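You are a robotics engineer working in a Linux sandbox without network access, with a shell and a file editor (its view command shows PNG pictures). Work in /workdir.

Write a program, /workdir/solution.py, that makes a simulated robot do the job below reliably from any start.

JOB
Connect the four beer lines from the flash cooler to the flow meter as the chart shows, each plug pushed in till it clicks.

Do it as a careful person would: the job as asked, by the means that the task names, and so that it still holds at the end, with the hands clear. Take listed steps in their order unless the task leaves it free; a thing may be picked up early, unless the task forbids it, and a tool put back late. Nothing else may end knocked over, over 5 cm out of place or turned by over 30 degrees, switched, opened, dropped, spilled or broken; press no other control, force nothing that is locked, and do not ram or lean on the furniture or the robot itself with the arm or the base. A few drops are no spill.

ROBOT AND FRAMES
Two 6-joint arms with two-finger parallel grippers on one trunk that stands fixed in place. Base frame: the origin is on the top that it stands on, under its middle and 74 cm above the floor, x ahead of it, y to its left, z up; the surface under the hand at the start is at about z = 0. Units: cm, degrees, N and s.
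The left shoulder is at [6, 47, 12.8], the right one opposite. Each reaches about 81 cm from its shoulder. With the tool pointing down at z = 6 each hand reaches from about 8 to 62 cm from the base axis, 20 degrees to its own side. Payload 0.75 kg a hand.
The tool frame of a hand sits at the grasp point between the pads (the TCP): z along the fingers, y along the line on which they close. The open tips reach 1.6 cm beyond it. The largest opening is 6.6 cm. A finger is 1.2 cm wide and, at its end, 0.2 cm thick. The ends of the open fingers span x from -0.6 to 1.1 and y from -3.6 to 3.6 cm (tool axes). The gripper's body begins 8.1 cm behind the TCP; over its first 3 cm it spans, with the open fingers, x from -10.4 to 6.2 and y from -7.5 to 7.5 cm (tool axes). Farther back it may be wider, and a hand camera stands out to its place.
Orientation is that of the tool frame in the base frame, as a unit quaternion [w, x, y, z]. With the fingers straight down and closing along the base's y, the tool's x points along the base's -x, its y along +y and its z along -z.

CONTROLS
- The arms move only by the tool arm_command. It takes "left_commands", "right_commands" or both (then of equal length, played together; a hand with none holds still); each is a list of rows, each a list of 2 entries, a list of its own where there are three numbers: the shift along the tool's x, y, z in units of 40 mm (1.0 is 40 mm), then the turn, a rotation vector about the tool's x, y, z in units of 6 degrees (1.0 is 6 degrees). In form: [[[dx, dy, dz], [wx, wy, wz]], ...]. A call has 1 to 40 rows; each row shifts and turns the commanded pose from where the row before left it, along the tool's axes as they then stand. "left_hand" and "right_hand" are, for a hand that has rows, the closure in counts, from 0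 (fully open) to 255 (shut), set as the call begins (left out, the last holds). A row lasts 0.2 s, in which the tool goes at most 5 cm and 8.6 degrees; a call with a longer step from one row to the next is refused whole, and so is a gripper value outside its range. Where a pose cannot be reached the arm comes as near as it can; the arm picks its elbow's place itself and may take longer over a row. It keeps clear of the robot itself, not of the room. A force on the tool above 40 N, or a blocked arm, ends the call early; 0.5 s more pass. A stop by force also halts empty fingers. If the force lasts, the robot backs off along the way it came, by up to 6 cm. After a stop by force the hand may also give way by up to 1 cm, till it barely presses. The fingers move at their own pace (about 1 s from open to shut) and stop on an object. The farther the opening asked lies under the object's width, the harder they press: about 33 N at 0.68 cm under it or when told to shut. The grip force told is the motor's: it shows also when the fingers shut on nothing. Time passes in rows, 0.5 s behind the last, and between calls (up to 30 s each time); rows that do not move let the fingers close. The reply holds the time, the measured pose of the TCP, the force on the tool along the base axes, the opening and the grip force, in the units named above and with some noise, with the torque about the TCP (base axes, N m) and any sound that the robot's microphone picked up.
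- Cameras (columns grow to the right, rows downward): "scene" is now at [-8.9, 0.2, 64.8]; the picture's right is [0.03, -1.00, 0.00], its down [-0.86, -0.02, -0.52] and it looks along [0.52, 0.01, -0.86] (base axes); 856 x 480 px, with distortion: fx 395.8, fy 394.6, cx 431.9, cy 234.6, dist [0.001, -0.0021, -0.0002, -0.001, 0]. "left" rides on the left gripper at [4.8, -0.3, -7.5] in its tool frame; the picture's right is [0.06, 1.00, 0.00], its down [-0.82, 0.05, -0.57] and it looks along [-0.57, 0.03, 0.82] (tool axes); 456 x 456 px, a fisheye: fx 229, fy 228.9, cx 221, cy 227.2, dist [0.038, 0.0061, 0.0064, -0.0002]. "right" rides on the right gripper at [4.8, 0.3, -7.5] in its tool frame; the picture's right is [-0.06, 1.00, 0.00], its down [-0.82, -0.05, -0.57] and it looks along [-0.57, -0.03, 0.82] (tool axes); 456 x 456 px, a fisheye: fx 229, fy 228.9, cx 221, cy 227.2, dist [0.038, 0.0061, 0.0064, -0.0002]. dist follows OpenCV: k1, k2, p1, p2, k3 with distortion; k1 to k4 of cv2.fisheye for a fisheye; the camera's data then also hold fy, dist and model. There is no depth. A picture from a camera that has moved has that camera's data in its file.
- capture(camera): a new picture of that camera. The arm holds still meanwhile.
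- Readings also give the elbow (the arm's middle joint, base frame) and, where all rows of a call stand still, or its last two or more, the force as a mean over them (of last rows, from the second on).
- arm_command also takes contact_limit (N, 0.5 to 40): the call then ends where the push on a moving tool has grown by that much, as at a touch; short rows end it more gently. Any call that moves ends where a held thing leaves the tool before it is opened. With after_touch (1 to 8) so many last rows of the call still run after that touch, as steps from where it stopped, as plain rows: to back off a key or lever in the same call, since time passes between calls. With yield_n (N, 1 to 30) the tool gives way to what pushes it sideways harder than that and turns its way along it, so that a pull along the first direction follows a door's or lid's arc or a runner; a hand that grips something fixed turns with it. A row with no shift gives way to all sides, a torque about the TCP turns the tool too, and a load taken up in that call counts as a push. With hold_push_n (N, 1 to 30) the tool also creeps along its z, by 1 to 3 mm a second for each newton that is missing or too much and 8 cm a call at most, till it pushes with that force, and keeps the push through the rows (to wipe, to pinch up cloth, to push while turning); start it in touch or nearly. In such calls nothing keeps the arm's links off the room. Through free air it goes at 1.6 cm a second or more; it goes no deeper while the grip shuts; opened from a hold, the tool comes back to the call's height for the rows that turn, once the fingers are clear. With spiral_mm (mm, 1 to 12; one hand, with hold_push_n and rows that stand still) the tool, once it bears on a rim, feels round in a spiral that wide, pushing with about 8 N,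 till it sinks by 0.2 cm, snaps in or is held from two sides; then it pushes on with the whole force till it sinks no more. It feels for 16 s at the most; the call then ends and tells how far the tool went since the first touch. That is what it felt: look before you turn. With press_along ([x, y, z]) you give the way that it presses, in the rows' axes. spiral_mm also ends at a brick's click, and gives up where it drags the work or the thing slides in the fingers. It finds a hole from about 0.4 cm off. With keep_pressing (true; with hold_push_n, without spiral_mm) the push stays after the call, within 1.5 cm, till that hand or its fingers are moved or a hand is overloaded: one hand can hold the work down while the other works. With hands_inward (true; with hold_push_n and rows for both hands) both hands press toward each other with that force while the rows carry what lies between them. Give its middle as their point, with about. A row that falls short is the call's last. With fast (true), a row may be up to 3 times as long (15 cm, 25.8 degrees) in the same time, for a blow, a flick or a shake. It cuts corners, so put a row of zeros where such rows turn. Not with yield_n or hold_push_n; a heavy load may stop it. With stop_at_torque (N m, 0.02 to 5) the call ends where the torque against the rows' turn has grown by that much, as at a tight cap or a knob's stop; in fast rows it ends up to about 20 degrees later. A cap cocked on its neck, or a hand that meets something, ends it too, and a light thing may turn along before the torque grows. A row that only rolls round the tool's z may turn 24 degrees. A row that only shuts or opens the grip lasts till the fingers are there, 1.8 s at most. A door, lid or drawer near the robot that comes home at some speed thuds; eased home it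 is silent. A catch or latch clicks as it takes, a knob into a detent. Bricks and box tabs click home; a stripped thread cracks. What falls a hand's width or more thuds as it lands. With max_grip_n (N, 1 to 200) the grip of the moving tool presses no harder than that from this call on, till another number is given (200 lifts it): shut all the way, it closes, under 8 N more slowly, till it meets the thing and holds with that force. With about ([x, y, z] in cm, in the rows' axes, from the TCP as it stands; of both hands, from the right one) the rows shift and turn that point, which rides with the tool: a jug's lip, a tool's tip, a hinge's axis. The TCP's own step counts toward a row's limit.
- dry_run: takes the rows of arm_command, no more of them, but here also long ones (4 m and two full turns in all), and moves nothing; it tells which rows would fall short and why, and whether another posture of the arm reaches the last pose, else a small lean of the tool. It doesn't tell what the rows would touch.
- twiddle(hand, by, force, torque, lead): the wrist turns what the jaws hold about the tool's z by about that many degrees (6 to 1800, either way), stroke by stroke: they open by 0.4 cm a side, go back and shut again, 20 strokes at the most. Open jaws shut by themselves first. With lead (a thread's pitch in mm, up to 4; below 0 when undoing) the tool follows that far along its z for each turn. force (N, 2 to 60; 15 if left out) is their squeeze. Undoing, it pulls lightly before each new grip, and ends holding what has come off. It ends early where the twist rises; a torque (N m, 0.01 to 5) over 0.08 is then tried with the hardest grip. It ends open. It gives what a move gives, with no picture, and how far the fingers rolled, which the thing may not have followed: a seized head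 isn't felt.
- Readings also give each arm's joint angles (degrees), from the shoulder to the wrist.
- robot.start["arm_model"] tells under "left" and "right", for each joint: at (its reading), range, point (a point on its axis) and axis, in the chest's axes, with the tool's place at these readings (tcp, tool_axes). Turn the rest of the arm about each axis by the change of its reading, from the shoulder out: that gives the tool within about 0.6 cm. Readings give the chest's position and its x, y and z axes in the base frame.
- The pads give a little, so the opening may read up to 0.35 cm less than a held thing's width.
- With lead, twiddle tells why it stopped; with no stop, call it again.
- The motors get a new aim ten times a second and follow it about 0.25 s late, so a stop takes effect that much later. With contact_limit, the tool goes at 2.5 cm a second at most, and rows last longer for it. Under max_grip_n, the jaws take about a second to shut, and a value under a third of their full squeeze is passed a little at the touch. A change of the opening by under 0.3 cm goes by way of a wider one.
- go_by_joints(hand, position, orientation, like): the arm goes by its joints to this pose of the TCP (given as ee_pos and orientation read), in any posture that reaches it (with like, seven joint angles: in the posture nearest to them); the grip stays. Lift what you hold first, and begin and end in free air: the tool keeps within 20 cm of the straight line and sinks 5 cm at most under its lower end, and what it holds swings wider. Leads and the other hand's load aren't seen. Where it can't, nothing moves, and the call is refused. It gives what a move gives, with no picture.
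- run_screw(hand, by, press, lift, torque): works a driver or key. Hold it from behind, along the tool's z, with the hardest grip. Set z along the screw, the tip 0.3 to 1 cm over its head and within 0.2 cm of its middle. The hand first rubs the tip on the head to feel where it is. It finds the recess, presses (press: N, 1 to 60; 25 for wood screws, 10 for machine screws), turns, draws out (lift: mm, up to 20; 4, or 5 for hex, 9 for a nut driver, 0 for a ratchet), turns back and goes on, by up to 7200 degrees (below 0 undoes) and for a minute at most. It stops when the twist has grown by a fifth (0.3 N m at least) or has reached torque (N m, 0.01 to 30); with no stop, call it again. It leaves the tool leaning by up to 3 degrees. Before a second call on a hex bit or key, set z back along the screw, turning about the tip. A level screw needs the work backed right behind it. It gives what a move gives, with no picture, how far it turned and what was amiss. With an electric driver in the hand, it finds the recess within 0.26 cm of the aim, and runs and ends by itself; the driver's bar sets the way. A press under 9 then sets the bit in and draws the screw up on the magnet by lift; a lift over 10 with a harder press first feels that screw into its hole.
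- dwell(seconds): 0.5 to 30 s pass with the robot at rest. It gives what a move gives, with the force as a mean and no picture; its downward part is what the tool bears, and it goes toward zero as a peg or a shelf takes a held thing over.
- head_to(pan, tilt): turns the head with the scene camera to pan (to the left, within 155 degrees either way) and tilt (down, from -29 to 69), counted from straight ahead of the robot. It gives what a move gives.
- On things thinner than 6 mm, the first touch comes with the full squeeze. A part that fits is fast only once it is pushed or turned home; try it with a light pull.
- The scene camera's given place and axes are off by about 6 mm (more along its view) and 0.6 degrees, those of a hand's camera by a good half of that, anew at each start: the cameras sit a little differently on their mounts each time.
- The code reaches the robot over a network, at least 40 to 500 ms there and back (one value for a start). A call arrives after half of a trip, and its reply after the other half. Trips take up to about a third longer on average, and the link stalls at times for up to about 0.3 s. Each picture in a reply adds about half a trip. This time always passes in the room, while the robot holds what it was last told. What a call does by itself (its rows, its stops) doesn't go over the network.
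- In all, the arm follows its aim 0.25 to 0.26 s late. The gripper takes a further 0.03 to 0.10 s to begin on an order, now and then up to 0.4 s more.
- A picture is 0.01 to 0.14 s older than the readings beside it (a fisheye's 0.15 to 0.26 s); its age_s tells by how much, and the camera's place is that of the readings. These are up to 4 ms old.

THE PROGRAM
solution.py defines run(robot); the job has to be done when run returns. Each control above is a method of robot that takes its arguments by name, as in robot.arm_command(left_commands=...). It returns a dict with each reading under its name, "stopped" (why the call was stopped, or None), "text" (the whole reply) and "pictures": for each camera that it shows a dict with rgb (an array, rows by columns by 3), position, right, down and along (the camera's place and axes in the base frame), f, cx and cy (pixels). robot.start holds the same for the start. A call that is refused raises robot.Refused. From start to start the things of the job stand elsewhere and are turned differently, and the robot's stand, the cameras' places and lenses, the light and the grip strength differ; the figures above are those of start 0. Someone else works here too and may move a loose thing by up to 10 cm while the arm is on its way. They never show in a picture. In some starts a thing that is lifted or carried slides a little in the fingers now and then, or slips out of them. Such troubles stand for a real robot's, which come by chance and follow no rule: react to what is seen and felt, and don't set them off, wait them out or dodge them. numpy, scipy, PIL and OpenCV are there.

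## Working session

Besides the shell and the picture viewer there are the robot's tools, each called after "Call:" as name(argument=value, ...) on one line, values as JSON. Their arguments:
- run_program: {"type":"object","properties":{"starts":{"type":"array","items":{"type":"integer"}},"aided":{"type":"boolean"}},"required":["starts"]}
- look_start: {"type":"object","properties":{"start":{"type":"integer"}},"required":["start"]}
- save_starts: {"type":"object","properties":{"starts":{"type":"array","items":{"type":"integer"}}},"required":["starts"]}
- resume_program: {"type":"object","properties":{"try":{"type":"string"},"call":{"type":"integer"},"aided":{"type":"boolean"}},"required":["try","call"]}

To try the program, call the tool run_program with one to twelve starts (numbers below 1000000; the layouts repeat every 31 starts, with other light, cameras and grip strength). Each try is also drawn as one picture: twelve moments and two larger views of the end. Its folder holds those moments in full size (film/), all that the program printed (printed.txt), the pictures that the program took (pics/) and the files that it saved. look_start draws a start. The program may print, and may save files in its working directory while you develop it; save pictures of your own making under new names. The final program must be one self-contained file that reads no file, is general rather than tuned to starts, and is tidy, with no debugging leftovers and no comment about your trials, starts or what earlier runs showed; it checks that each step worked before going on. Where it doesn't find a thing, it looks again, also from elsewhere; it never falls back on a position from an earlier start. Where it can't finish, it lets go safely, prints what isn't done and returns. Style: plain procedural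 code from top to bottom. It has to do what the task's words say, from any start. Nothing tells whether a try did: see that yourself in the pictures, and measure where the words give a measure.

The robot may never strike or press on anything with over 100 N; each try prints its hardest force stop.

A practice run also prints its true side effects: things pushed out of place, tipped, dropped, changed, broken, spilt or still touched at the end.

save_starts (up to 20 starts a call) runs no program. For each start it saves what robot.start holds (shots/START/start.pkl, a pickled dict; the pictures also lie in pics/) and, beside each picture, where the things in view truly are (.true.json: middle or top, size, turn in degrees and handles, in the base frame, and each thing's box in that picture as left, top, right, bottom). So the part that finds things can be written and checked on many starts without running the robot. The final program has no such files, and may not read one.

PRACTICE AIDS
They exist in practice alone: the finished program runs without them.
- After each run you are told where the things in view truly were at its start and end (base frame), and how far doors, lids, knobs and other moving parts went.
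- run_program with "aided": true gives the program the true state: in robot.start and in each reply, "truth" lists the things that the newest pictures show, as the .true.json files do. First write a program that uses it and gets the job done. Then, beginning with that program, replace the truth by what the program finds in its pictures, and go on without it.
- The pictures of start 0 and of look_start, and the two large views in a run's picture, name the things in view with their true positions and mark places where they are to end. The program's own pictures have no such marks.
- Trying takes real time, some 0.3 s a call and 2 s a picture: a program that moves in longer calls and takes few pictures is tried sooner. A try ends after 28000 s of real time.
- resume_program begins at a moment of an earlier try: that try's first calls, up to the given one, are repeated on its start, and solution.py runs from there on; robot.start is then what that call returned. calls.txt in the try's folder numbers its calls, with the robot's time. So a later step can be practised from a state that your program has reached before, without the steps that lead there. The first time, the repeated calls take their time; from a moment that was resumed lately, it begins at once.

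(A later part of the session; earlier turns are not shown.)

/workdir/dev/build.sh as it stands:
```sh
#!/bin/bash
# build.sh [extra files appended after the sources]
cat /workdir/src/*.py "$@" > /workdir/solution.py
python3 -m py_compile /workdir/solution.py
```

```bash
cd /workdir; cat src/d_hand.py src/e_socket.py src/g_move.py
```

```text
def camera_offset(picture, tcp, tool, width):
    """How far a hand's camera sits from its given place, in tool axes, judged by the open fingertips.

    Returns the offset and the share of the fingertips' outline that matches.
    """
    rgb = picture["rgb"].astype(np.float32)
    dullness = 2 * rgb.min(2) - 3 * rgb.max(2)
    outline = np.array([[-1.05, 0.55], [0.0, -0.02], [0.9, -0.02], [0.35, 1.95]])
    along = np.linspace(0.1, 0.9, 6)[:, None]

    def match(offsets):
        total = length = 0
        for side in (-1, 1):
            points = np.c_[outline[:, 0], side * (width / 2 + outline[:, 1]), np.full(4, FINGER_END)]
            pixels = project(picture, tcp + (points - offsets[:, None]) @ tool.T)
            span = np.diff(pixels, axis=1)
            slope = sample(edges, pixels[:, :-1, None] + along * span[:, :, None]).mean(2)
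            total += side * (slope[..., 1] * span[..., 0] - slope[..., 0] * span[..., 1]).sum(1)
            length += np.linalg.norm(span, axis=2).sum(1)
        return total / length

    offset = np.zeros(3)
    for blur, spread in ((3.0, 0.4), (1.0, 0.1)):
        edges = edge_field(dullness, blur, 6.0)
        offset = search(match, offset, [spread] * 3, 6)
    return offset, float(match(offset[None])[0])


# ---------------------------------------------------------------- seeing sockets

def grey_image(picture):
    return np.sqrt(picture["rgb"].astype(np.float32).mean(2) * 128)


def socket_likeness(picture, free, centres):
    """How much each place looks like a dark bore in an even grey ring; free marks the pixels that count."""
    grey = grey_image(picture)

    def level(points):
        pixels = project(picture, centres[..., None, :] + points)
        values, weights = sample(grey, pixels), sample(free, pixels) + 1e-4
        mean = np.average(values, -1, weights)
        return mean, np.sqrt(np.average(np.square(values - mean[..., None]), -1, weights)), weights.mean(-1)

    bore, _, bore_seen = level(circle(0.55 * BORE_RADIUS, 6))
    ring, uneven, ring_seen = level(circle((BORE_RADIUS + RING_RADIUS) / 2 + 0.03, 12))
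    return np.maximum(ring - bore - 1.5 * uneven, 0) / (ring + 10) * ramp(np.minimum(bore_seen, ring_seen), 0.1, 0.45)


def row_places(centres, frames):
    """The four sockets of rows with these middles and frames, from left to right."""
    steps = (1.5 - np.arange(4))[:, None] * SOCKET_PITCH
    return centres[..., None, :] + steps * frames[..., None, :, 1]


def rows_in_scene(picture):
    """The middles of the cooler's and the meter's rows of sockets, or None. The meter's face is the dark one."""
    step = SOCKET_PITCH / 22
    grid = np.stack(np.meshgrid(np.arange(35, 70, step), np.arange(-40, 70, step), [SOCKET_HEIGHT]), -1)[:, :, 0]
    likeness = socket_likeness(picture, np.ones(picture["rgb"].shape[:2], np.float32), grid)
    likeness = cv2.dilate(likeness.astype(np.float32), np.ones((3, 3), np.uint8))
    scores = np.max([np.prod([np.roll(likeness, (22 * i - 33, round(slant * (i - 1.5))), (0, 1)) for i in range(4)], 0)
                     for slant in (-1.3, 0, 1.3)], 0) ** 0.25
    scores = cv2.blur(scores, (3, 3))
    middles = []
    for _ in range(2):
        if scores.max() < 0.05:
            return None
        middles.append(grid[np.unravel_index(scores.argmax(), scores.shape)])
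        scores[np.abs(grid[..., 1] - middles[-1][1]) < 4 * SOCKET_PITCH] = 0
    between = np.array([[0, i * SOCKET_PITCH, 0] for i in (-1, 0, 1)])
    middles.sort(key=lambda middle: -sample(grey_image(picture), project(picture, middle + between)).mean())
    return {"cooler": middles[0], "meter": middles[1]}


def ring_match(picture, edges, centres, frames):
    """How well sockets lie on the picture's edges: the sum along the rims of bore and ring, in pixels."""
    total = 0
    for radius in (BORE_RADIUS, RING_RADIUS):
        pixels = project(picture, centres[..., None, :] + circle(radius, 28) @ np.swapaxes(frames, -1, -2))
        span = (np.roll(pixels, -1, -2) - np.roll(pixels, 1, -2)) / 2
        slope = sample(edges, pixels)
        flux = slope[..., 0] * span[..., 1] - slope[..., 1] * span[..., 0]
        total += 1.5 * flux.sum(-1) if radius == BORE_RADIUS else np.maximum(-flux, 0.5 * flux).sum(-1)
    return total


def fit_row(picture, near):
    """The middle and frame of the row of sockets near a point, seen whole by a hand's camera, or None."""
    step = 0.15
    aside, up = np.arange(-16, 16, step), np.arange(-6, 6, step)
    grid = near + np.stack(np.meshgrid([0], aside, up, indexing="ij"), -1)[0]
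    likeness = socket_likeness(picture, np.ones(picture["rgb"].shape[:2], np.float32), grid).astype(np.float32)
    tops = np.argwhere((likeness == cv2.dilate(likeness, np.ones((15, 15), np.uint8))) & (likeness > 0.1))
    spots = grid[tuple(tops[np.argsort(-likeness[tuple(tops.T)])[:8]].T)]
    fours = [np.array(four) for four in itertools.combinations(sorted(spots, key=lambda spot: -spot[1]), 4)]
    if not fours:
        return None
    four = min(fours, key=lambda spots: np.abs(np.diff(spots, axis=0) + [0, SOCKET_PITCH, 0]).sum())
    if np.abs(np.diff(four, axis=0) + [0, SOCKET_PITCH, 0]).max() > 1.5 or np.abs(np.diff(four, 2, axis=0)).max() > 0.7:
        return None

    def poses(rows):
        return four.mean(0) + rows[:, :3], Rotation.from_euler("xz", rows[:, 3:], degrees=True).as_matrix()

    def near_spots(rows):
        return -np.square(project(picture, row_places(*poses(rows))) - project(picture, four)).sum((1, 2))

    def on_edges(rows):
        centres, frames = poses(rows)
        return ring_match(picture, edges, row_places(centres, frames), frames[:, None]).sum(1)

    edges = edge_field(grey_image(picture), 0.9, 2.0)
    best = search(near_spots, np.zeros(5), [2.5, 1, 1.5, 4, 5], 14)
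    centres, frames = poses(search(on_edges, best, [0.15, 0.08, 0.1, 0.4, 0.8], 8)[None])
    return centres[0], frames[0]


def fit_socket(picture, free, near, frame, within, depth):
    """The middle of the socket near a point, or None. depth tells how far off the point may be along the view."""
    steps = np.arange(-within, within, 0.06)
    grid = near + np.stack(np.meshgrid([0], steps, steps), -1).reshape(-1, 3) @ frame.T
    likeness = socket_likeness(picture, free, grid)
    if likeness.max() < 0.12:
        return None
    spot = grid[likeness > 0.9 * likeness.max()].mean(0)
    ways = np.array([unit(spot - picture["position"]), frame[:, 1], frame[:, 2]])
    edges = edge_field(grey_image(picture), 0.9, 2.0) * cv2.erode(free, np.ones((3, 3), np.uint8))[..., None]

    def score(rows):
        return ring_match(picture, edges, spot + rows @ ways, frame) - np.square(rows[:, 0] / depth)

    return spot + search(score, np.zeros(3), [depth, 0.12, 0.12], 8) @ ways


# ---------------------------------------------------------------- arms
# A pose is [x, y, z, yaw, pitch, roll]. At zero angles the fingers point down; pitch leans their tips
# toward yaw, which is the way a held plug points, and roll turns the hand about that way.

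def tool_frame(pose):
    return Rotation.from_euler("ZXY", [pose[3], pose[5], 180 - pose[4]], degrees=True).as_matrix()


def wrapped(angle):
    return (angle + 180) % 360 - 180


def shifted(pose, shift):
    return pose + np.r_[shift, 0, 0, 0]


def slant(pose):
    """The upward direction that runs midway between the fingers of a rolled hand."""
    return turn("ZX", [pose[3], pose[5]]) @ UP


def raised(pose, height):
    return shifted(pose, height * slant(pose))


def pose_of(position, frame, yaw_near):
    yaw, roll, lean = Rotation.from_matrix(frame).as_euler("ZXY", degrees=True)
    return np.r_[position, yaw_near + wrapped(yaw - yaw_near), wrapped(180 - lean), roll]


def arm_chain(start, hand):
    """An arm's joint axes, ranges and tool in the base frame, as they stand at the start."""
    model, chest = start["arm_model"][hand], np.array(start["chest axes"], float)
    chain = {name: np.array(model[name], float)[JOINTS] for name in ("at", "range", "point", "axis")}
    chain["point"] = chain["point"] @ chest + start["chest position"]
    chain["axis"] = unit(chain["axis"] @ chest)
    chain["tcp"] = np.array(model["tcp"]) @ chest + start["chest position"]
    chain["tool"] = Rotation.from_matrix((np.array(model["tool_axes"]) @ chest).T).as_matrix()
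    return chain


def forward(chain, joints):
    """The tool's position and frame at these joint angles, and its motion for a radian of each joint."""
    turns = Rotation.from_rotvec(chain["axis"] * (joints - chain["at"])[:, None], degrees=True).as_matrix()
    frame, shift, points, axes = np.eye(3), np.zeros(3), [], []
    for point, axis, rotation in zip(chain["point"], chain["axis"], turns):
        points.append(frame @ point + shift)
        axes.append(frame @ axis)
        shift = shift + frame @ (point - rotation @ point)
        frame = frame @ rotation
    position = frame @ chain["tcp"] + shift
    return position, frame @ chain["tool"], np.c_[np.cross(axes, position - np.array(points)), 20 * np.array(axes)].T


def inverse(chain, joints, pose):
    """The joint angles near the given ones that put the tool at a pose, or None."""
    wanted = tool_frame(pose)
    for _ in range(25):
        position, frame, motion = forward(chain, joints)
        error = np.r_[pose[:3] - position, 20 * Rotation.from_matrix(wanted @ frame.T).as_rotvec()]
        if np.linalg.norm(error) < 0.005:
            return joints
        step = np.degrees(np.linalg.solve(motion.T @ motion + 0.3 * np.eye(6), motion.T @ error))
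        joints = joints + step * min(1, 20 / np.abs(step).max())
    return None


def between(first, last, step, swing):
    """Poses on the straight way from first (left out) to last, at most step cm and swing degrees apart."""
    change = last - first
    count = int(max(np.linalg.norm(change[:3]) / step, np.linalg.norm(change[3:]) / swing)) + 1
    return [first + change * (i + 1) / count for i in range(count)]


def route_margin(chain, joints, poses):
    """By how many degrees the arm stays off its stops, its full stretch and a straight wrist along a route."""
    margin = np.inf
    for first, last in zip(poses, poses[1:]):
        for pose in between(first, last, 10, 20):
            joints = inverse(chain, joints, pose)
            if joints is None:
                return -np.inf
            margin = min(margin, *(joints - chain["range"][:, 0]), *(chain["range"][:, 1] - joints),
                         (joints[2] - STRAIGHT_ELBOW) / 2, joints[4] - 5)
            if margin < 0:
                return margin
    return margin


def take_readings(rig, reply):
    for hand in HANDS:
        arm = rig[hand]
        w, x, y, z = reply[hand + "_orientation"]
        arm["pose"] = pose_of(reply[hand + "_ee_pos"], Rotation.from_quat([x, y, z, w]).as_matrix(), arm["aim"][3])
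        coarse = np.array(reply[hand + "_joint angles"], float)[JOINTS]
        fine = inverse(arm["chain"], coarse, arm["pose"])
        arm["joints"] = coarse if fine is None else fine
        arm["width"], arm["force"] = reply[hand + "_width"], np.array(reply[hand + "_contact_force"])
    rig["clicked"] |= any(line.startswith("heard") and ("snap" in line or "click" in line)
                          for line in reply["text"].splitlines())


def command(rig, hand, poses, opening=None, **options):
    """Send the hand's aim through these poses, a row each. Returns whether nothing stopped it."""
    arm, robot, rows = rig[hand], rig["robot"], []
    for first, last in zip([arm["aim"]] + poses, poses):
        frame = tool_frame(first)
        swing = Rotation.from_matrix(frame.T @ tool_frame(last)).as_rotvec(degrees=True)
        rows.append([((last[:3] - first[:3]) @ frame / 4).tolist(), (swing / 6).tolist()])
    if opening is not None:
        options[hand + "_hand"] = round(255 * (1 - opening / FULL_OPENING))
    for first in range(0, len(rows), 40):
        try:
            reply = robot.arm_command(**{hand + "_commands": rows[first:first + 40]}, **options)
        except robot.Refused:
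            return False
        arm["aim"] = poses[first:first + 40][-1]
        take_readings(rig, reply)
        if reply["stopped"]:
            arm["aim"], arm["lead"] = arm["pose"], np.zeros(6)
            return False
    return True


def aim_with_lead(arm, joints, lead):
    return pose_of(*forward(arm["chain"], joints + lead)[:2], arm["aim"][3])


def move(rig, hand, pose, step=3.0, opening=None):
    """Go straight to a pose through free air. Returns whether the hand got there unhindered.

    A joint trails its aim by its dead band, so the aim leads by that much in the way the joint is going.
    """
    arm = rig[hand]
    before = near_end = joints = arm["joints"]
    for passed in between(arm["pose"], pose, 4, 10):
        near_end, joints = joints, inverse(arm["chain"], joints, passed)
        if joints is None:
            return False
    way = np.sign(joints - near_end) * (np.abs(joints - near_end) > 0.025)
    lead = np.where(way == 0, arm["lead"], way * DEAD_BAND)
    aim = aim_with_lead(arm, joints, lead)
    aim[3] = pose[3] + wrapped(aim[3] - pose[3])
    poses = between(arm["aim"], aim, step, min(2.2 * step + 1, 6.7))
    poses[-1:] = [(poses[-2] + 2 * aim) / 3, aim, aim] if len(poses) > 1 else [aim, aim]
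    if not command(rig, hand, poses, opening):
        return False
    moved = (arm["joints"] - before) * way > 0.06
    arm["lead"] = np.where(moved, lead, np.clip(joints + lead - arm["joints"], -DEAD_BAND, DEAD_BAND))
    arm["aim"] = aim_with_lead(arm, arm["joints"], arm["lead"])
    return bool(np.linalg.norm(arm["pose"][:3] - pose[:3]) < 2.5)


def follow(rig, hand, poses, step=3.0, opening=None):
    return all(move(rig, hand, pose, step, opening) for pose in poses)


def tool_point(arm, point):
    """Where a point given in the tool's axes is now."""
    return arm["pose"][:3] + tool_frame(arm["pose"]) @ point


def press(rig, hand, pose, point, way, force, shakes=0):
    """Aim so that the hand, if something holds it at a pose, pushes there with a force along way and no other.

    Shaking the joints across their dead bands lets the hand give way to the sides.
    """
    arm = rig[hand]
    joints = inverse(arm["chain"], arm["joints"], pose)
    if joints is None:
        return
    _, frame, motion = forward(arm["chain"], joints)
    torques = motion.T @ np.r_[way, np.cross(frame @ point, way) / 20] * force / 100
    going = np.sign(np.linalg.lstsq(motion, np.r_[way, 0, 0, 0], rcond=None)[0])
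    swings = 1.3 * np.sign(np.sin(np.outer(np.arange(shakes) + 0.3, [3.1, 1.6, 2.1, 2.6, 1.3, 1.9])))
    poses = [arm["aim"]]
    for signs in [*swings, going]:
        aim = aim_with_lead(arm, joints, np.degrees(torques / STIFFNESS) + signs * DEAD_BAND)
        poses += between(poses[-1], aim, 0.6, 2.5) + [aim]
    command(rig, hand, poses[1:] + poses[-1:] * (0 if force < 15 else 4))


def relax(rig, hand):
    """Stop pushing, without moving the hand."""
    arm = rig[hand]
    command(rig, hand, between(arm["aim"], arm["pose"], 0.8, 3))
    arm["lead"] = np.zeros(6)


def touch(rig, hand, shift):
    """Shift the hand until it meets something. Returns whether it did."""
    aim = rig[hand]["aim"]
    return not command(rig, hand, between(aim, shifted(aim, shift), 0.2, 5), contact_limit=4)


def touch_down(rig, hand, depth, ease=0.4):
    """Lower the hand by at most depth until it meets something, then ease off."""
    if touch(rig, hand, -depth * slant(rig[hand]["aim"])):
        command(rig, hand, [raised(rig[hand]["aim"], ease)])


def set_opening(rig, hand, opening):
    command(rig, hand, [rig[hand]["aim"]] * 5, opening)


def look(rig, hand):
    """A picture from a hand's camera, with the camera's place corrected."""
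    picture = dict(rig["robot"].capture(camera=hand)["pictures"][hand])
    picture["position"] = picture["position"] + tool_frame(rig[hand]["pose"]) @ rig[hand]["camera"]
    return picture


def make_rig(robot):
    """All that the program knows: of each hand its chain, aim and readings, and of the job how far it has come."""
    rig = {"robot": robot, "view": None, "clicked": False, "plugged": {}, "misses": [],
           "tries": dict.fromkeys(JOBS, 0), "setbacks": dict.fromkeys(JOBS, 0)}
    for hand in HANDS:
        rig[hand] = {"chain": arm_chain(robot.start, hand), "aim": np.zeros(6), "lead": np.zeros(6),
                     "camera": np.zeros(3), "offset": np.zeros(3), "rows": {}}
    take_readings(rig, robot.start)
    for hand in HANDS:
        rig[hand]["aim"] = rig[hand]["pose"]
    return rig
```

```bash
cd /workdir; cat src/h_plan.py
```

```text
# ---------------------------------------------------------------- planning
# Each hand has its own idea of where things are; its offset leads there from the head camera's.
# A plan names its kind ("plug in", "move" or "pull"), the hand, what it is to take and its poses on the way.

def hold_pose(centre, yaw, pitch, roll):
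    """The pose at which the fingers lie on a level plug's body, or on a hose."""
    offset = [-0.1 - 0.018 * pitch, 0, HOLD_HEIGHT + 0.015 * abs(roll)]
    return np.r_[centre + turn("ZX", [yaw, roll]) @ offset, yaw, pitch, roll]


def row_of(rig, hand, name):
    """A unit's row of sockets as a hand finds it: its middle and its frame."""
    return rig[hand]["rows"].get(name, (rig["rows"][name] + rig[hand]["offset"], np.eye(3)))


def socket_of(rig, hand, job):
    colour, name = job
    return row_places(*row_of(rig, hand, name))[CHART[colour][name]]


def socket_in_scene(rig, job):
    colour, name = job
    return row_places(rig["rows"][name], np.eye(3))[CHART[colour][name]]


def other_end(job):
    return job[0], "cooler" if job[1] == "meter" else "meter"


def outward(rig, job):
    """The side, 1 for left and -1 for right, on which a job's unit stands beside the other."""
    return np.sign(rig["rows"][job[1]][1] - rig["rows"][other_end(job)[1]][1])


def obstacles(rig, hand):
    """Boxes (low corner, high corner) around the robot, the units, what stands near them and the plugs that are in."""
    boxes = [row_of(rig, hand, name)[0] + box for name in KEEP_OUT for box in np.array(KEEP_OUT[name])]
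    boxes += [socket_of(rig, hand, job) + [[-4, -0.8, -0.8], [0, 0.8, 0.8]] for job in rig["plugged"]]
    return np.array(boxes + ROBOT_BOXES)


def clearance(rig, hand, poses):
    """The least room that the hand has along a route, after an allowance for the error of its readings."""
    boxes, balls = obstacles(rig, hand), np.concatenate([HAND_BALLS, np.multiply(HAND_BALLS, [1, -1, 1, 1])])
    passed = [pose for first, last in zip(poses, poses[1:]) for pose in between(first, last, 3, 12)]
    points = np.array([pose[:3] + balls[:, :3] @ tool_frame(pose).T for pose in passed])[:, :, None]
    outside = np.maximum(boxes[:, 0] - points, points - boxes[:, 1])
    distances = np.linalg.norm(np.maximum(outside, 0), axis=3) + np.minimum(outside.max(3), 0)
    return float((distances.min((0, 2)) - balls[:, 3] - 0.3 - 0.06 * np.abs(balls[:, 2])).min())


def route_score(rig, hand, poses, tight=0):
    """Above 0 if the hand can go through these poses from its parking place. The last tight ones may near a unit."""
    room = clearance(rig, hand, poses[:len(poses) - tight])
    if room < 0:
        return room
    margin = route_margin(rig[hand]["chain"], rig[hand]["parked"], [PARK[hand]] + poses)
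    return min(margin, 6 * room, 14)


def way_down(rig, grasp):
    """Poses from high up to a grasp on the table, the last but one of them for a first look."""
    above = raised(grasp, 7)
    return [np.r_[min(above[0], rig["rows"]["meter"][0] - 12), above[1], 20, grasp[3], min(grasp[4], 30), grasp[5]],
            above, grasp]


def way_across(rig, grasp, goal):
    """Poses that lift a plug, draw it back from the units and turn it above a goal."""
    back = rig["rows"]["meter"][0] - 17
    return [raised(grasp, 7),
            np.r_[min(grasp[0], back), 0.85 * grasp[1] + 0.15 * goal[1], 13, grasp[3], min(grasp[4], 30), grasp[5]],
            np.r_[min(goal[0], back), goal[1], 13, goal[3], min(goal[4], 30), goal[5]]]


def way_in(rig, hand, job, pitch, roll):
    """Poses that bring a held plug in front of a job's socket, and into it."""
    way = row_of(rig, hand, job[1])[1][:, 0]
    home = hold_pose(socket_of(rig, hand, job) - (BODY_HALF + 0.4) * way, heading(way), pitch, roll)
    return [shifted(home, [-14, 0, 9]), shifted(home, [-8, 0, 3]), home]


def plan_plugging(rig, job, place, yaw):
    """The best plan that takes a plug from the table straight to its socket, or None."""
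    plans = []
    for hand, pitch in itertools.product(HANDS, PITCHES[job[1]]):
        if job[1] not in rig[hand]["rows"]:
            continue
        centre = place + rig[hand]["offset"] * [1, 1, 0]
        grasps = [way_down(rig, hold_pose(centre, yaw, pitch, roll)) for roll in ROLLS if abs(roll) <= 20]
        entries = [way_in(rig, hand, job, pitch, roll) for roll in (0, -12, 12, -24, 24)]
        down = max(grasps, key=lambda poses: route_score(rig, hand, poses) - 0.02 * abs(poses[-1][5]) ** 1.7)
        entry = max(entries, key=lambda poses: route_score(rig, hand, poses, 1) - 0.15 * abs(poses[-1][5]))
        across = way_across(rig, down[-1], entry[1]) + [entry[1]]
        score = route_score(rig, hand, down + across + [entry[2]], 1)
        if score > 0:
            plans.append({"kind": "plug in", "hand": hand, "centre": centre, "yaw": yaw, "down": down, "across": across,
                          "score": score - 0.2 * abs(down[-1][5]) - 0.05 * abs(entry[-1][5]) - 0.04 * pitch})
    return max(plans, key=lambda plan: plan["score"], default=None)


def plan_transfer(rig, kind, place, yaw, rest_place, rest_yaw):
    """The best plan that takes a plug or a hose from one place on the table to another, or None."""
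    plans = []
    for hand, flip, pitch, roll in itertools.product(HANDS, (0, -180, 180), (5, 25, 45), ROLLS if kind == "move" else [0]):
        offset = rig[hand]["offset"] * [1, 1, 0]
        down = way_down(rig, hold_pose(place + offset, yaw + flip, pitch, roll))
        if abs(yaw + flip) > 200 or route_score(rig, hand, down) <= 0:
            continue
        rest = hold_pose(rest_place + offset, yaw + flip + wrapped(rest_yaw - yaw), pitch, 0)
        across = way_across(rig, down[-1], rest) + [raised(rest, 3)]
        score = route_score(rig, hand, down + across + [rest])
        if score > 0:
            plans.append({"kind": kind, "hand": hand, "centre": place + offset, "yaw": yaw, "down": down, "across": across,
                          "score": score - 0.008 * roll ** 2 - 0.02 * abs(flip) - 0.05 * abs(pitch - 20)})
    return max(plans, key=lambda plan: plan["score"], default=None)


def resting_places(rig, job, near):
    """Places and yaws on the bare table from which a plug can be taken straight to its socket, the best first."""
    socket, side = socket_in_scene(rig, job), outward(rig, job)
    places = np.array([[socket[0] - back, socket[1] + side * aside, BODY_RADIUS]
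                       for aside, back in itertools.product(range(-6, 22, 3), range(13, 29, 3))])
    if other_end(job) in rig["plugged"]:
        places = places[np.linalg.norm(places - socket_in_scene(rig, other_end(job)), axis=1) < LINE_REACH]
    around = np.array(list(itertools.product(np.arange(-2.5, 2.6, 0.5), np.arange(-5, 5.1, 0.5), [0])))
    bare = sample(rig["masks"]["table"], project(rig["scene"], places[:, None] + around)).mean(1)
    for index in np.argsort(np.linalg.norm(places - near, axis=1) - 100 * bare)[:16]:
        plans = [plan_plugging(rig, job, places[index], side * yaw) for yaw in (65, 95)]
        if all(plan and plan["score"] > 5 for plan in plans):
            yield places[index], side * 70


def plan_moving(rig, job, place, yaw):
    """A plan that lays a plug where it can be taken to its socket from, or None."""
    plans = (plan_transfer(rig, "move", place, yaw, *rest) for rest in itertools.islice(resting_places(rig, job, place), 4))
    return next(filter(None, plans), None)


def plan_pulling(rig, job, place, _):
    """A plan that draws a plug into the open by its hose, or None. A plug without a place is at the hose's outer end."""
    socket, side, middle = socket_in_scene(rig, job), outward(rig, job), np.mean(list(rig["rows"].values()), 0)
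    spots = [(spot, yaw) for _, spot, yaw in find_hose(rig["scene"], rig["masks"], job[0], middle - [25, 0, 0], 42)
             if spot[0] < socket[0] - 2]
    if not spots:
        return None
    if place is None:
        place = max((spot for spot, _ in spots), key=lambda spot: side * spot[1]) + [0, 6 * side, 0]
    pull = (socket + [-22, 4 * side, 0] - place) * [1, 1, 0]
    if np.linalg.norm(pull) < 10:
        pull = np.array([-10.0, 0, 0])
    for spot, yaw in sorted(spots, key=lambda found: np.linalg.norm(found[0] - place)):
        length = np.linalg.norm(spot - place)
        goal = np.clip(spot + pull * (1 + length / 40), [18, middle[1] - 28, 0], middle + [-14, 30, 0])
        if other_end(job) in rig["plugged"]:
            anchor = np.r_[socket_in_scene(rig, other_end(job))[:2], goal[2]]
            goal = anchor + (goal - anchor) * min(1, (LINE_REACH - length) / np.linalg.norm(goal - anchor))
        if 5 < length < 30 and np.linalg.norm(goal - spot) > 5:
            plan = plan_transfer(rig, "pull", spot, yaw, goal, yaw)
            if plan:
                return plan
    return None
```

```bash
cd /workdir; cat src/i_job.py
```

```text
# ---------------------------------------------------------------- looking around

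def park(rig, hand):
    """Raise the hand and take it to its place at the side, out of the head camera's view."""
    arm, robot, pose = rig[hand], rig["robot"], rig[hand]["pose"]
    if pose[2] < 18:
        move(rig, hand, shifted(pose, [-3, 0, 5]))
        move(rig, hand, np.r_[min(pose[0] - 3, 33), pose[1], 20, pose[3], min(pose[4], 30), pose[5]])
    if move(rig, hand, PARK[hand], 4.0, FULL_OPENING):
        return
    x, y, z, w = Rotation.from_matrix(tool_frame(PARK[hand])).as_quat().tolist()
    try:
        reply = robot.go_by_joints(hand=hand, position=PARK[hand][:3].tolist(), orientation=[w, x, y, z],
                                   like=np.insert(arm["parked"], 2, 0).tolist())
    except robot.Refused:
        return
    arm["aim"] = PARK[hand]
    take_readings(rig, reply)
    if reply["stopped"]:
        arm["aim"] = arm["pose"]
    move(rig, hand, PARK[hand], 4.0, FULL_OPENING)


def look_over_table(rig, view):
    """Keep a new picture from the head camera, taken with the head turned to this view."""
    if view != rig["view"]:
        rig["robot"].head_to(pan=view[0], tilt=view[1])
        rig["robot"].dwell(seconds=0.5)
    rig["view"], rig["scene"] = view, rig["robot"].capture(camera="scene")["pictures"]["scene"]
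    rig["masks"] = colour_masks(rig["scene"])


def calibrate(rig, hand):
    """Find where the hand's camera sits, from its view of the open fingers over the table."""
    arm = rig[hand]
    picture = rig["robot"].capture(camera=hand)["pictures"][hand]
    return camera_offset(picture, arm["pose"][:3], tool_frame(arm["pose"]), arm["width"])


def survey(rig, hand, name):
    """Find a unit's row of sockets with a hand's camera, from as many places as it takes."""
    middle, inward = rig["rows"][name], -1 if hand == "left" else 1
    for back, aside in ((12, 0), (12, -5), (14, -9), (15, 0), (10, -3)):
        pose = np.array([middle[0] - back, middle[1] + inward * aside, 14, 0, 45, 0])
        if route_score(rig, hand, [shifted(pose, [-4, 0, 6]), pose]) < 3:
            continue
        if follow(rig, hand, [shifted(pose, [-4, 0, 6]), pose]):
            row = fit_row(look(rig, hand), middle)
            if row and np.linalg.norm(row[0] - middle) < 7:
                rig[hand]["rows"][name] = row
                rig[hand]["offset"] = np.mean([row[0] - rig["rows"][key] for key, row in rig[hand]["rows"].items()], 0)
                return


def colour_at_socket(rig, job):
    """How much of its line's colour the head camera sees right in front of a job's socket."""
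    around = np.array(list(itertools.product(np.arange(-3, 0, 0.3), np.arange(-2, 2.1, 0.3), [0])))
    return sample(rig["masks"][job[0]], project(rig["scene"], socket_in_scene(rig, job) + around)).mean()


def loose_plugs(rig, colour):
    """A line's loose plugs in the head camera's picture, as {job: (score, centre, yaw)}.

    A plug that has come out of its socket is struck off the plugged ones.
    """
    middle, found = np.mean(list(rig["rows"].values()), 0), []
    plugged = [job for job in rig["plugged"] if job[0] == colour]
    taken = [project(rig["scene"], socket_in_scene(rig, job) - [1.5, 0, 0]) for job in plugged]
    for score, centre, yaw in find_plugs(rig["scene"], rig["masks"], colour, middle - [25, 0, 0], 52):
        behind = any(centre[0] > row[0] + 1.5 and abs(centre[1] - row[1]) < 13 for row in rig["rows"].values())
        in_socket = any(np.linalg.norm(project(rig["scene"], centre) - pixel) < 12 for pixel in taken)
        score *= 0.6 ** sum(other == colour and np.linalg.norm(place - centre) < 3 for other, place in rig["misses"])
        if score > 0.3 and not behind and not in_socket and centre[0] < middle[0] + 10:
            found.append((score, centre, yaw))
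    found.sort(key=lambda plug: -plug[0])
    for job in plugged:
        if sum(plug[0] > SURE for plug in found) > 2 - len(plugged) and colour_at_socket(rig, job) < 0.03:
            del rig["plugged"][job]
    jobs = [job for job in JOBS if job[0] == colour and job not in rig["plugged"]]
    choices = [dict(zip(order, found)) for order in itertools.permutations(jobs)]
    return min(choices, key=lambda plugs: sum(score ** 4 * (centre[1] - rig["rows"][job[1]][1]) ** 2
                                              for job, (score, centre, _) in plugs.items()))


# ---------------------------------------------------------------- taking a plug and putting it down

def plug_on_table(picture, colour, centre, yaw, searching):
    """The centre and yaw of the plug that a hand's picture shows at a place or, searching, near it; or None."""
    guesses = [(centre, yaw)]
    if searching:
        found = find_plugs(picture, colour_masks(picture), colour, centre, 6)
        guesses = [(spot, way) for _, spot, way in found if abs(wrapped(way - yaw)) < 40][:4]
    for spot, way in guesses:
        spot, frame, quality = fit_plug(picture, colour, spot, turn("z", way), [0.8, 0.6, 0.6, 8, 5, 10])
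        if quality > GOOD_FIT:
            return spot, yaw + wrapped(heading(frame[:, 0]) - yaw)
    return None


def hose_on_table(picture, colour, centre, yaw, searching):
    """The nearest point of the hose that a hand's picture shows near a place, and its yaw; or None."""
    found = find_hose(picture, colour_masks(picture), colour, centre, 5 if searching else 2)
    if not found:
        return None
    _, spot, way = min(found, key=lambda place: np.linalg.norm(place[1] - centre) - 3 * place[0])
    axis = turn("z", way)[:, 0]
    return spot + axis * np.clip((centre - spot) @ axis, -1, 1), yaw + wrapped(2 * (way - yaw)) / 2


def held_plug(rig, hand, picture, colour, hold):
    """The held plug's centre and frame in the tool's axes, or None. It may have slid or dipped since its last hold."""
    tcp, tool = rig[hand]["pose"][:3], tool_frame(rig[hand]["pose"])
    centre, frame = tcp + tool @ hold[0], tool @ hold[1]
    for slips in ([(0, 0), (0.5, 0), (-0.5, 0), (0, 7), (0, -7)], itertools.product((-1, 0, 1), (-18, 0, 18))):
        fits = [fit_plug(picture, colour, centre + slid * frame[:, 0], frame @ turn("y", dipped), [0.5, 0.15, 0.3, 4, 5, 1.5])
                for slid, dipped in slips]
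        best = max(fits, key=lambda fit: fit[2])
        if best[2] > GOOD_FIT:
            return tool.T @ (best[0] - tcp), tool.T @ best[1]
    return None


def holding(rig, hand, radius=BODY_RADIUS):
    """Whether the fingers are shut on something as thick as a plug's body, or on something of this radius."""
    return -0.42 < rig[hand]["width"] - 2 * radius < 0.2


def aim_grasp(rig, plan, colour):
    """Bring the open fingers above what a plan is to take, by sight. Returns its centre and the grasp, or None."""
    hand, grasp, seen = plan["hand"], plan["down"][-1], (plan["centre"], plan["yaw"])
    arm, turned, sight = rig[hand], grasp[3] - plan["yaw"], hose_on_table if plan["kind"] == "pull" else plug_on_table
    if not follow(rig, hand, plan["down"][:-1], opening=2.6):
        return None
    seen = sight(look(rig, hand), colour, *seen, True)
    if seen is None:
        rig["misses"].append((colour, plan["centre"] - arm["offset"] * [1, 1, 0]))
        return None
    for looks in range(3):
        grasps = [hold_pose(seen[0], seen[1] + turned, grasp[4], grasp[5] + more) for more in (0, -5, 5, -10, 10, -15, 15)]
        grasp = next((pose for pose in grasps if abs(pose[5]) < 39
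                      and clearance(rig, hand, [raised(pose, 3.2), pose]) > -0.4), None)
        if grasp is None:
            return None
        if looks and np.linalg.norm(np.cross(arm["pose"][:3] - grasp[:3], slant(grasp))) < 0.6:
            break
        if not move(rig, hand, raised(grasp, 3.2), 1.5):
            return None
        if looks < 2:
            seen = sight(look(rig, hand), colour, *seen, False) or seen
    return seen[0], grasp


def pick_up(rig, plan, colour):
    """Shut the fingers on what a plan is to take. Returns its centre and frame in the tool's axes, or None."""
    hand, radius = plan["hand"], HOSE_RADIUS if plan["kind"] == "pull" else BODY_RADIUS
    aimed = aim_grasp(rig, plan, colour)
    if aimed is None:
        return None
    centre, grasp = aimed
    follow(rig, hand, [raised(grasp, height) for height in (2.1, 1.3)], 1.0)
    touch_down(rig, hand, 2.8)
    set_opening(rig, hand, 2 * radius + 0.25)
    touch_down(rig, hand, 1.6, radius / 2)
    set_opening(rig, hand, 0)
    if not holding(rig, hand, radius):
        return None
    tool = tool_frame(grasp)
    hold = tool.T @ (centre - grasp[:3]), tool.T @ turn("ZX", [grasp[3], grasp[5]])
    if plan["kind"] != "plug in":
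        return hold
    seen = held_plug(rig, hand, look(rig, hand), colour, hold)
    return seen if seen and np.all(np.abs((seen[0] - hold[0]) @ hold[1]) < [1.0, 0.5, 0.7]) else None


def let_go(rig, hand):
    """Open the fingers a little and draw them up and away from whatever lay between them."""
    set_opening(rig, hand, 3.0)
    pose = rig[hand]["pose"]
    move(rig, hand, shifted(pose, 2 * UP - 2 * tool_frame(pose)[:, 2]), 1.0)


def lay_down(rig, hand):
    """Lower what the hand holds to the table, clear of the units, and let go of it."""
    pose, back = rig[hand]["pose"], rig["rows"]["meter"][0] - 14
    if pose[0] > back + 3 and pose[2] > 4:
        move(rig, hand, shifted(pose, [back - 4 - pose[0], 0, 1]), 1.5)
    pose = rig[hand]["pose"]
    move(rig, hand, np.r_[pose[:2], min(pose[2], 5), pose[3:]], 1.5)
    touch_down(rig, hand, 4.5)
    let_go(rig, hand)


# ---------------------------------------------------------------- plugging in

def finger_gap(rig, hand, picture, hold):
    """A mask of the pixels that show what lies beyond the shut fingers and their plug."""
    arm = rig[hand]
    tcp, tool, side = arm["pose"][:3], tool_frame(arm["pose"]), arm["width"] / 2 + 0.12
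    depths = np.linspace(-6, 4, 12)
    gap = np.array([[-1.05, side, z] for z in depths] + [[-1.05, -side, z] for z in depths[::-1]])
    parts = ((-BODY_HALF, BODY_RADIUS + 0.08), (BODY_HALF, BODY_RADIUS + 0.08), (TIP, STEM_RADIUS + 0.05))
    plug = hold[0] + np.concatenate([circle(radius, 16) + [along, 0, 0] for along, radius in parts]) @ hold[1].T
    free = np.zeros(picture["rgb"].shape[:2], np.uint8)
    cv2.fillPoly(free, [np.rint(project(picture, tcp + gap @ tool.T)).astype(np.int32)], 1)
    for points in (plug[:32], plug[16:]):
        cv2.fillPoly(free, [cv2.convexHull(np.rint(project(picture, tcp + points @ tool.T)).astype(np.int32))], 0)
    return free.astype(np.float32)


def tip_of(hold):
    return hold[0] + TIP * hold[1][:, 0]


def bring_tip(rig, hand, hold, place, tool):
    """Move the held plug's tip to a place near the sockets. Returns whether it got there, still held."""
    return move(rig, hand, np.r_[place - tool @ tip_of(hold), pose_of(place, tool, 0)[3:]], 1.0) and holding(rig, hand)


def levelled(job, hold, tool):
    """The tool's frame, pitched so that the held plug is near level; None if that would take too much."""
    pose, rise = pose_of(np.zeros(3), tool, 0), np.degrees(np.arcsin((tool @ hold[1])[2, 0]))
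    wanted = pose[4] - rise + np.clip(rise, -6, 10)
    pose[4] = np.clip(wanted, min(PITCHES[job[1]]) - 4, 55)
    return tool_frame(pose) if abs(pose[4] - wanted) < 6 else None


def sight_socket(rig, hand, job, hold, near, touching):
    """The plug's hold and the middle of the job's socket near a place, each as the hand's camera sees it or None.

    While the plug's tip is touching the unit, that gives the socket's distance.
    """
    picture, frame = look(rig, hand), row_of(rig, hand, job[1])[1]
    hold = held_plug(rig, hand, picture, job[0], hold)
    if hold is None:
        return None, None
    if touching:
        near = near + frame[:, 0] * ((tool_point(rig[hand], tip_of(hold)) - near) @ frame[:, 0])
    within, depth = (1.6, 0.02) if touching else (2.5, 1.0)
    return hold, fit_socket(picture, finger_gap(rig, hand, picture, hold), near, frame, within, depth)


def touch_face(rig, hand, hold, place, way, tool):
    """Set the held plug's tip lightly against a unit at a place. Returns whether the hand got there."""
    arm = rig[hand]
    if not all(bring_tip(rig, hand, hold, place - back * way, tool) for back in (2.2, 1.2)):
        return False
    for _ in range(3):
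        touch(rig, hand, 3.0 * way)
        touched = arm["pose"]
        press(rig, hand, touched, tip_of(hold), way, 4)
        if (arm["pose"][:3] - touched[:3]) @ way < 0.3:
            break
    return True


def back_off(rig, hand, way):
    relax(rig, hand)
    move(rig, hand, shifted(rig[hand]["pose"], -1.2 * way), 1.0)


def slide_in(rig, hand, hold, goal, way, tool):
    """Feed the held plug's tip to a place on a unit's face and push lightly. Returns whether its stem went in."""
    arm, tip, stray = rig[hand], tip_of(hold), np.zeros(3)
    for back in (1.9, 1.3, 0.8, 0.35):
        if not bring_tip(rig, hand, hold, goal - back * way + stray, tool):
            return False
        stray = 0.35 * (back < 1) * np.cross(way, np.cross(tool_point(arm, tip) - goal, way))
    line, depth = pose_of(goal + stray - tool @ tip, tool, 0), -0.1
    for force in (0, 3, 6, 9, 12):
        stuck = force > 3 and depth < 0.3
        press(rig, hand, shifted(line, min(depth + 0.4, FIRST_STOP) * way), tip, way, force - stuck, shakes=8 * stuck)
        depth = (tool_point(arm, tip) - goal) @ way
        if depth > FIRST_STOP - 0.25 or force > 3 and depth < 0.45:
            break
    return depth > 0.7


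def enter_socket(rig, hand, job, hold):
    """Find a job's socket past the held plug and slide the plug's stem into it. Returns the last hold, or None."""
    frame, socket, tool = row_of(rig, hand, job[1])[1], socket_of(rig, hand, job), tool_frame(rig[hand]["pose"])
    way, up = frame[:, 0], frame[:, 2]
    for aside in (0, 1.3, -1.3):
        if not bring_tip(rig, hand, hold, socket + frame @ [-4.5, aside, -1.3], tool):
            return None
        hold, seen = sight_socket(rig, hand, job, hold, socket, False)
        if hold is None or seen is not None:
            break
    if seen is None:
        return None
    for places in BORE_SEARCH:
        socket, tool = socket if seen is None else seen, levelled(job, hold, tool)
        if tool is None or not touch_face(rig, hand, hold, socket - 0.9 * up, way, tool):
            return None
        hold, seen = sight_socket(rig, hand, job, hold, socket, True)
        back_off(rig, hand, way)
        if hold is None:
            return None
        for aside, above in places if seen is not None else ():
            if slide_in(rig, hand, hold, seen + frame @ [0, aside, above + SAG], way, tool):
                return hold
            back_off(rig, hand, way)
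    return None


def push_till_click(rig, hand, point, way, forces):
    """Push ever harder until there is a click. Returns whether there was one."""
    home = shifted(rig[hand]["pose"], 0.45 * way)
    for force in forces:
        if rig["clicked"] or np.linalg.norm(rig[hand]["force"]) > 33:
            break
        press(rig, hand, home, point, way, force)
    relax(rig, hand)
    return rig["clicked"]


def push_home(rig, hand, job, hold):
    """Push a plug whose stem is in its socket till it clicks; if need be, from behind its body. Returns whether it did."""
    arm, way, corner = rig[hand], row_of(rig, hand, job[1])[1][:, 0], np.array([-0.6, 0, FINGER_END])
    behind = tool_point(arm, tip_of(hold)) - 5.2 * way
    if push_till_click(rig, hand, hold[0], way, (16, 21, 25)):
        return True
    for _ in range(2):
        set_opening(rig, hand, 2.3)
        for _ in range(2):
            move(rig, hand, shifted(arm["pose"], behind - tool_point(arm, corner)), 0.8)
        set_opening(rig, hand, 1.05)
        for _ in range(3):
            touch(rig, hand, 1.5 * way)
            if push_till_click(rig, hand, corner, way, (12, 20, 25, 29, 32)):
                return True
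    return False


# ---------------------------------------------------------------- the job

def carry_out(rig, job, plan):
    """Take a plug or its hose, and plug it in or lay it elsewhere as the plan says. Returns whether that went well."""
    hand, radius = plan["hand"], HOSE_RADIUS if plan["kind"] == "pull" else BODY_RADIUS
    hold = pick_up(rig, plan, job[0])
    if hold is None:
        let_go(rig, hand)
        return False
    poses = [raised(rig[hand]["pose"], 7)] + plan["across"][1:]
    carried = all(move(rig, hand, pose, 2.0) and holding(rig, hand, radius) for pose in poses)
    if carried and plan["kind"] == "plug in":
        rig["clicked"] = False
        hold = enter_socket(rig, hand, job, hold)
        if hold is not None:
            rig["plugged"][job] = push_home(rig, hand, job, hold)
            let_go(rig, hand)
            return True
    if rig[hand]["width"] > 0.3:
        lay_down(rig, hand)
    return carried and plan["kind"] != "plug in"


def covered_plugs(rig, job, plugs):
    """How many loose plugs of other lines would come to lie under the hose from a job's socket."""
    socket, angles = socket_in_scene(rig, job), np.linspace(0, np.pi / 2, 10)[:, None]
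    middle = (socket + socket_in_scene(rig, other_end(job))) / 2
    arch = middle + np.cos(angles) * (socket - middle) + np.sin(angles) * [-18, 0, 0]
    return sum(np.linalg.norm((arch - centre)[:, :2], axis=1).min() < 5
               for other, (_, centre, _) in plugs.items() if other[0] != job[0])


def next_step(rig, plugs, unseen_too):
    """The job to work on next and its plan, or None.

    Plugs go first that cover no others and that lie near the units. A plug that fails is moved, then pulled.
    """
    def urgency(job):
        score, centre, _ = plugs[job]
        return rig["tries"][job] // 4, score < SURE, covered_plugs(rig, job, plugs), -centre[0]

    planners = [plan_plugging, plan_moving, plan_pulling]
    for job in sorted(plugs, key=urgency):
        first = (0, 0, 1, 2)[rig["setbacks"][job] % 4]
        for planner in planners[first:] + planners[:first]:
            plan = planner(rig, job, *plugs[job][1:])
            if plan:
                return job, plan
    for job in sorted(JOBS, key=rig["tries"].get):
        plan = unseen_too and job not in rig["plugged"] and plan_pulling(rig, job, None, None)
        if plan:
            return job, plan
    return None


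def prepare(rig):
    """Park the hands, set their cameras and find the sockets. Returns whether both units were found."""
    for hand in HANDS:
        first = calibrate(rig, hand)
        move(rig, hand, PARK[hand], 4.0, FULL_OPENING)
        rig[hand]["parked"] = rig[hand]["joints"]
        rig[hand]["camera"] = max(first, calibrate(rig, hand), key=lambda fit: fit[1])[0]
    for view in VIEWS:
        look_over_table(rig, view)
        rig["rows"] = rows_in_scene(rig["scene"])
        if rig["rows"]:
            break
    else:
        return False
    for hand, names in (("left", ("cooler", "meter")), ("right", ("meter",))):
        for name in names:
            survey(rig, hand, name)
        park(rig, hand)
    return True


def connect_lines(rig):
    """Work step by step, with a new look before each, till all plugs are in or nothing more can be done."""
    idle = 0
    for _ in range(MOST_STEPS):
        look_over_table(rig, VIEWS[idle % len(VIEWS)])
        plugs = {job: plug for colour in CHART for job, plug in loose_plugs(rig, colour).items()}
        if len(rig["plugged"]) == len(JOBS) or idle == 2 * len(VIEWS):
            return
        step = next_step(rig, plugs, idle >= len(VIEWS))
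        idle = 0 if step else idle + 1
        if step:
            job, plan = step
            rig["tries"][job] += 1
            rig["setbacks"][job] = 0 if carry_out(rig, job, plan) else rig["setbacks"][job] + 1
            park(rig, plan["hand"])


def run(robot):
    rig = make_rig(robot)
    if prepare(rig):
        connect_lines(rig)
    for colour, name in JOBS:
        if (colour, name) not in rig["plugged"]:
            print(f"Not done: the {colour} line is not plugged into the {name}.")
        elif not rig["plugged"][colour, name]:
            print(f"Not done: the {colour} line's plug is in the {name} but has not clicked.")
```

```bash
cd /workdir; dev/build.sh dev/dbg.py; nproc; free -g
```

```text
2
               total        used        free      shared  buff/cache   available
Mem:               3           0           3           0           0           3
Swap:              0           0           0
```

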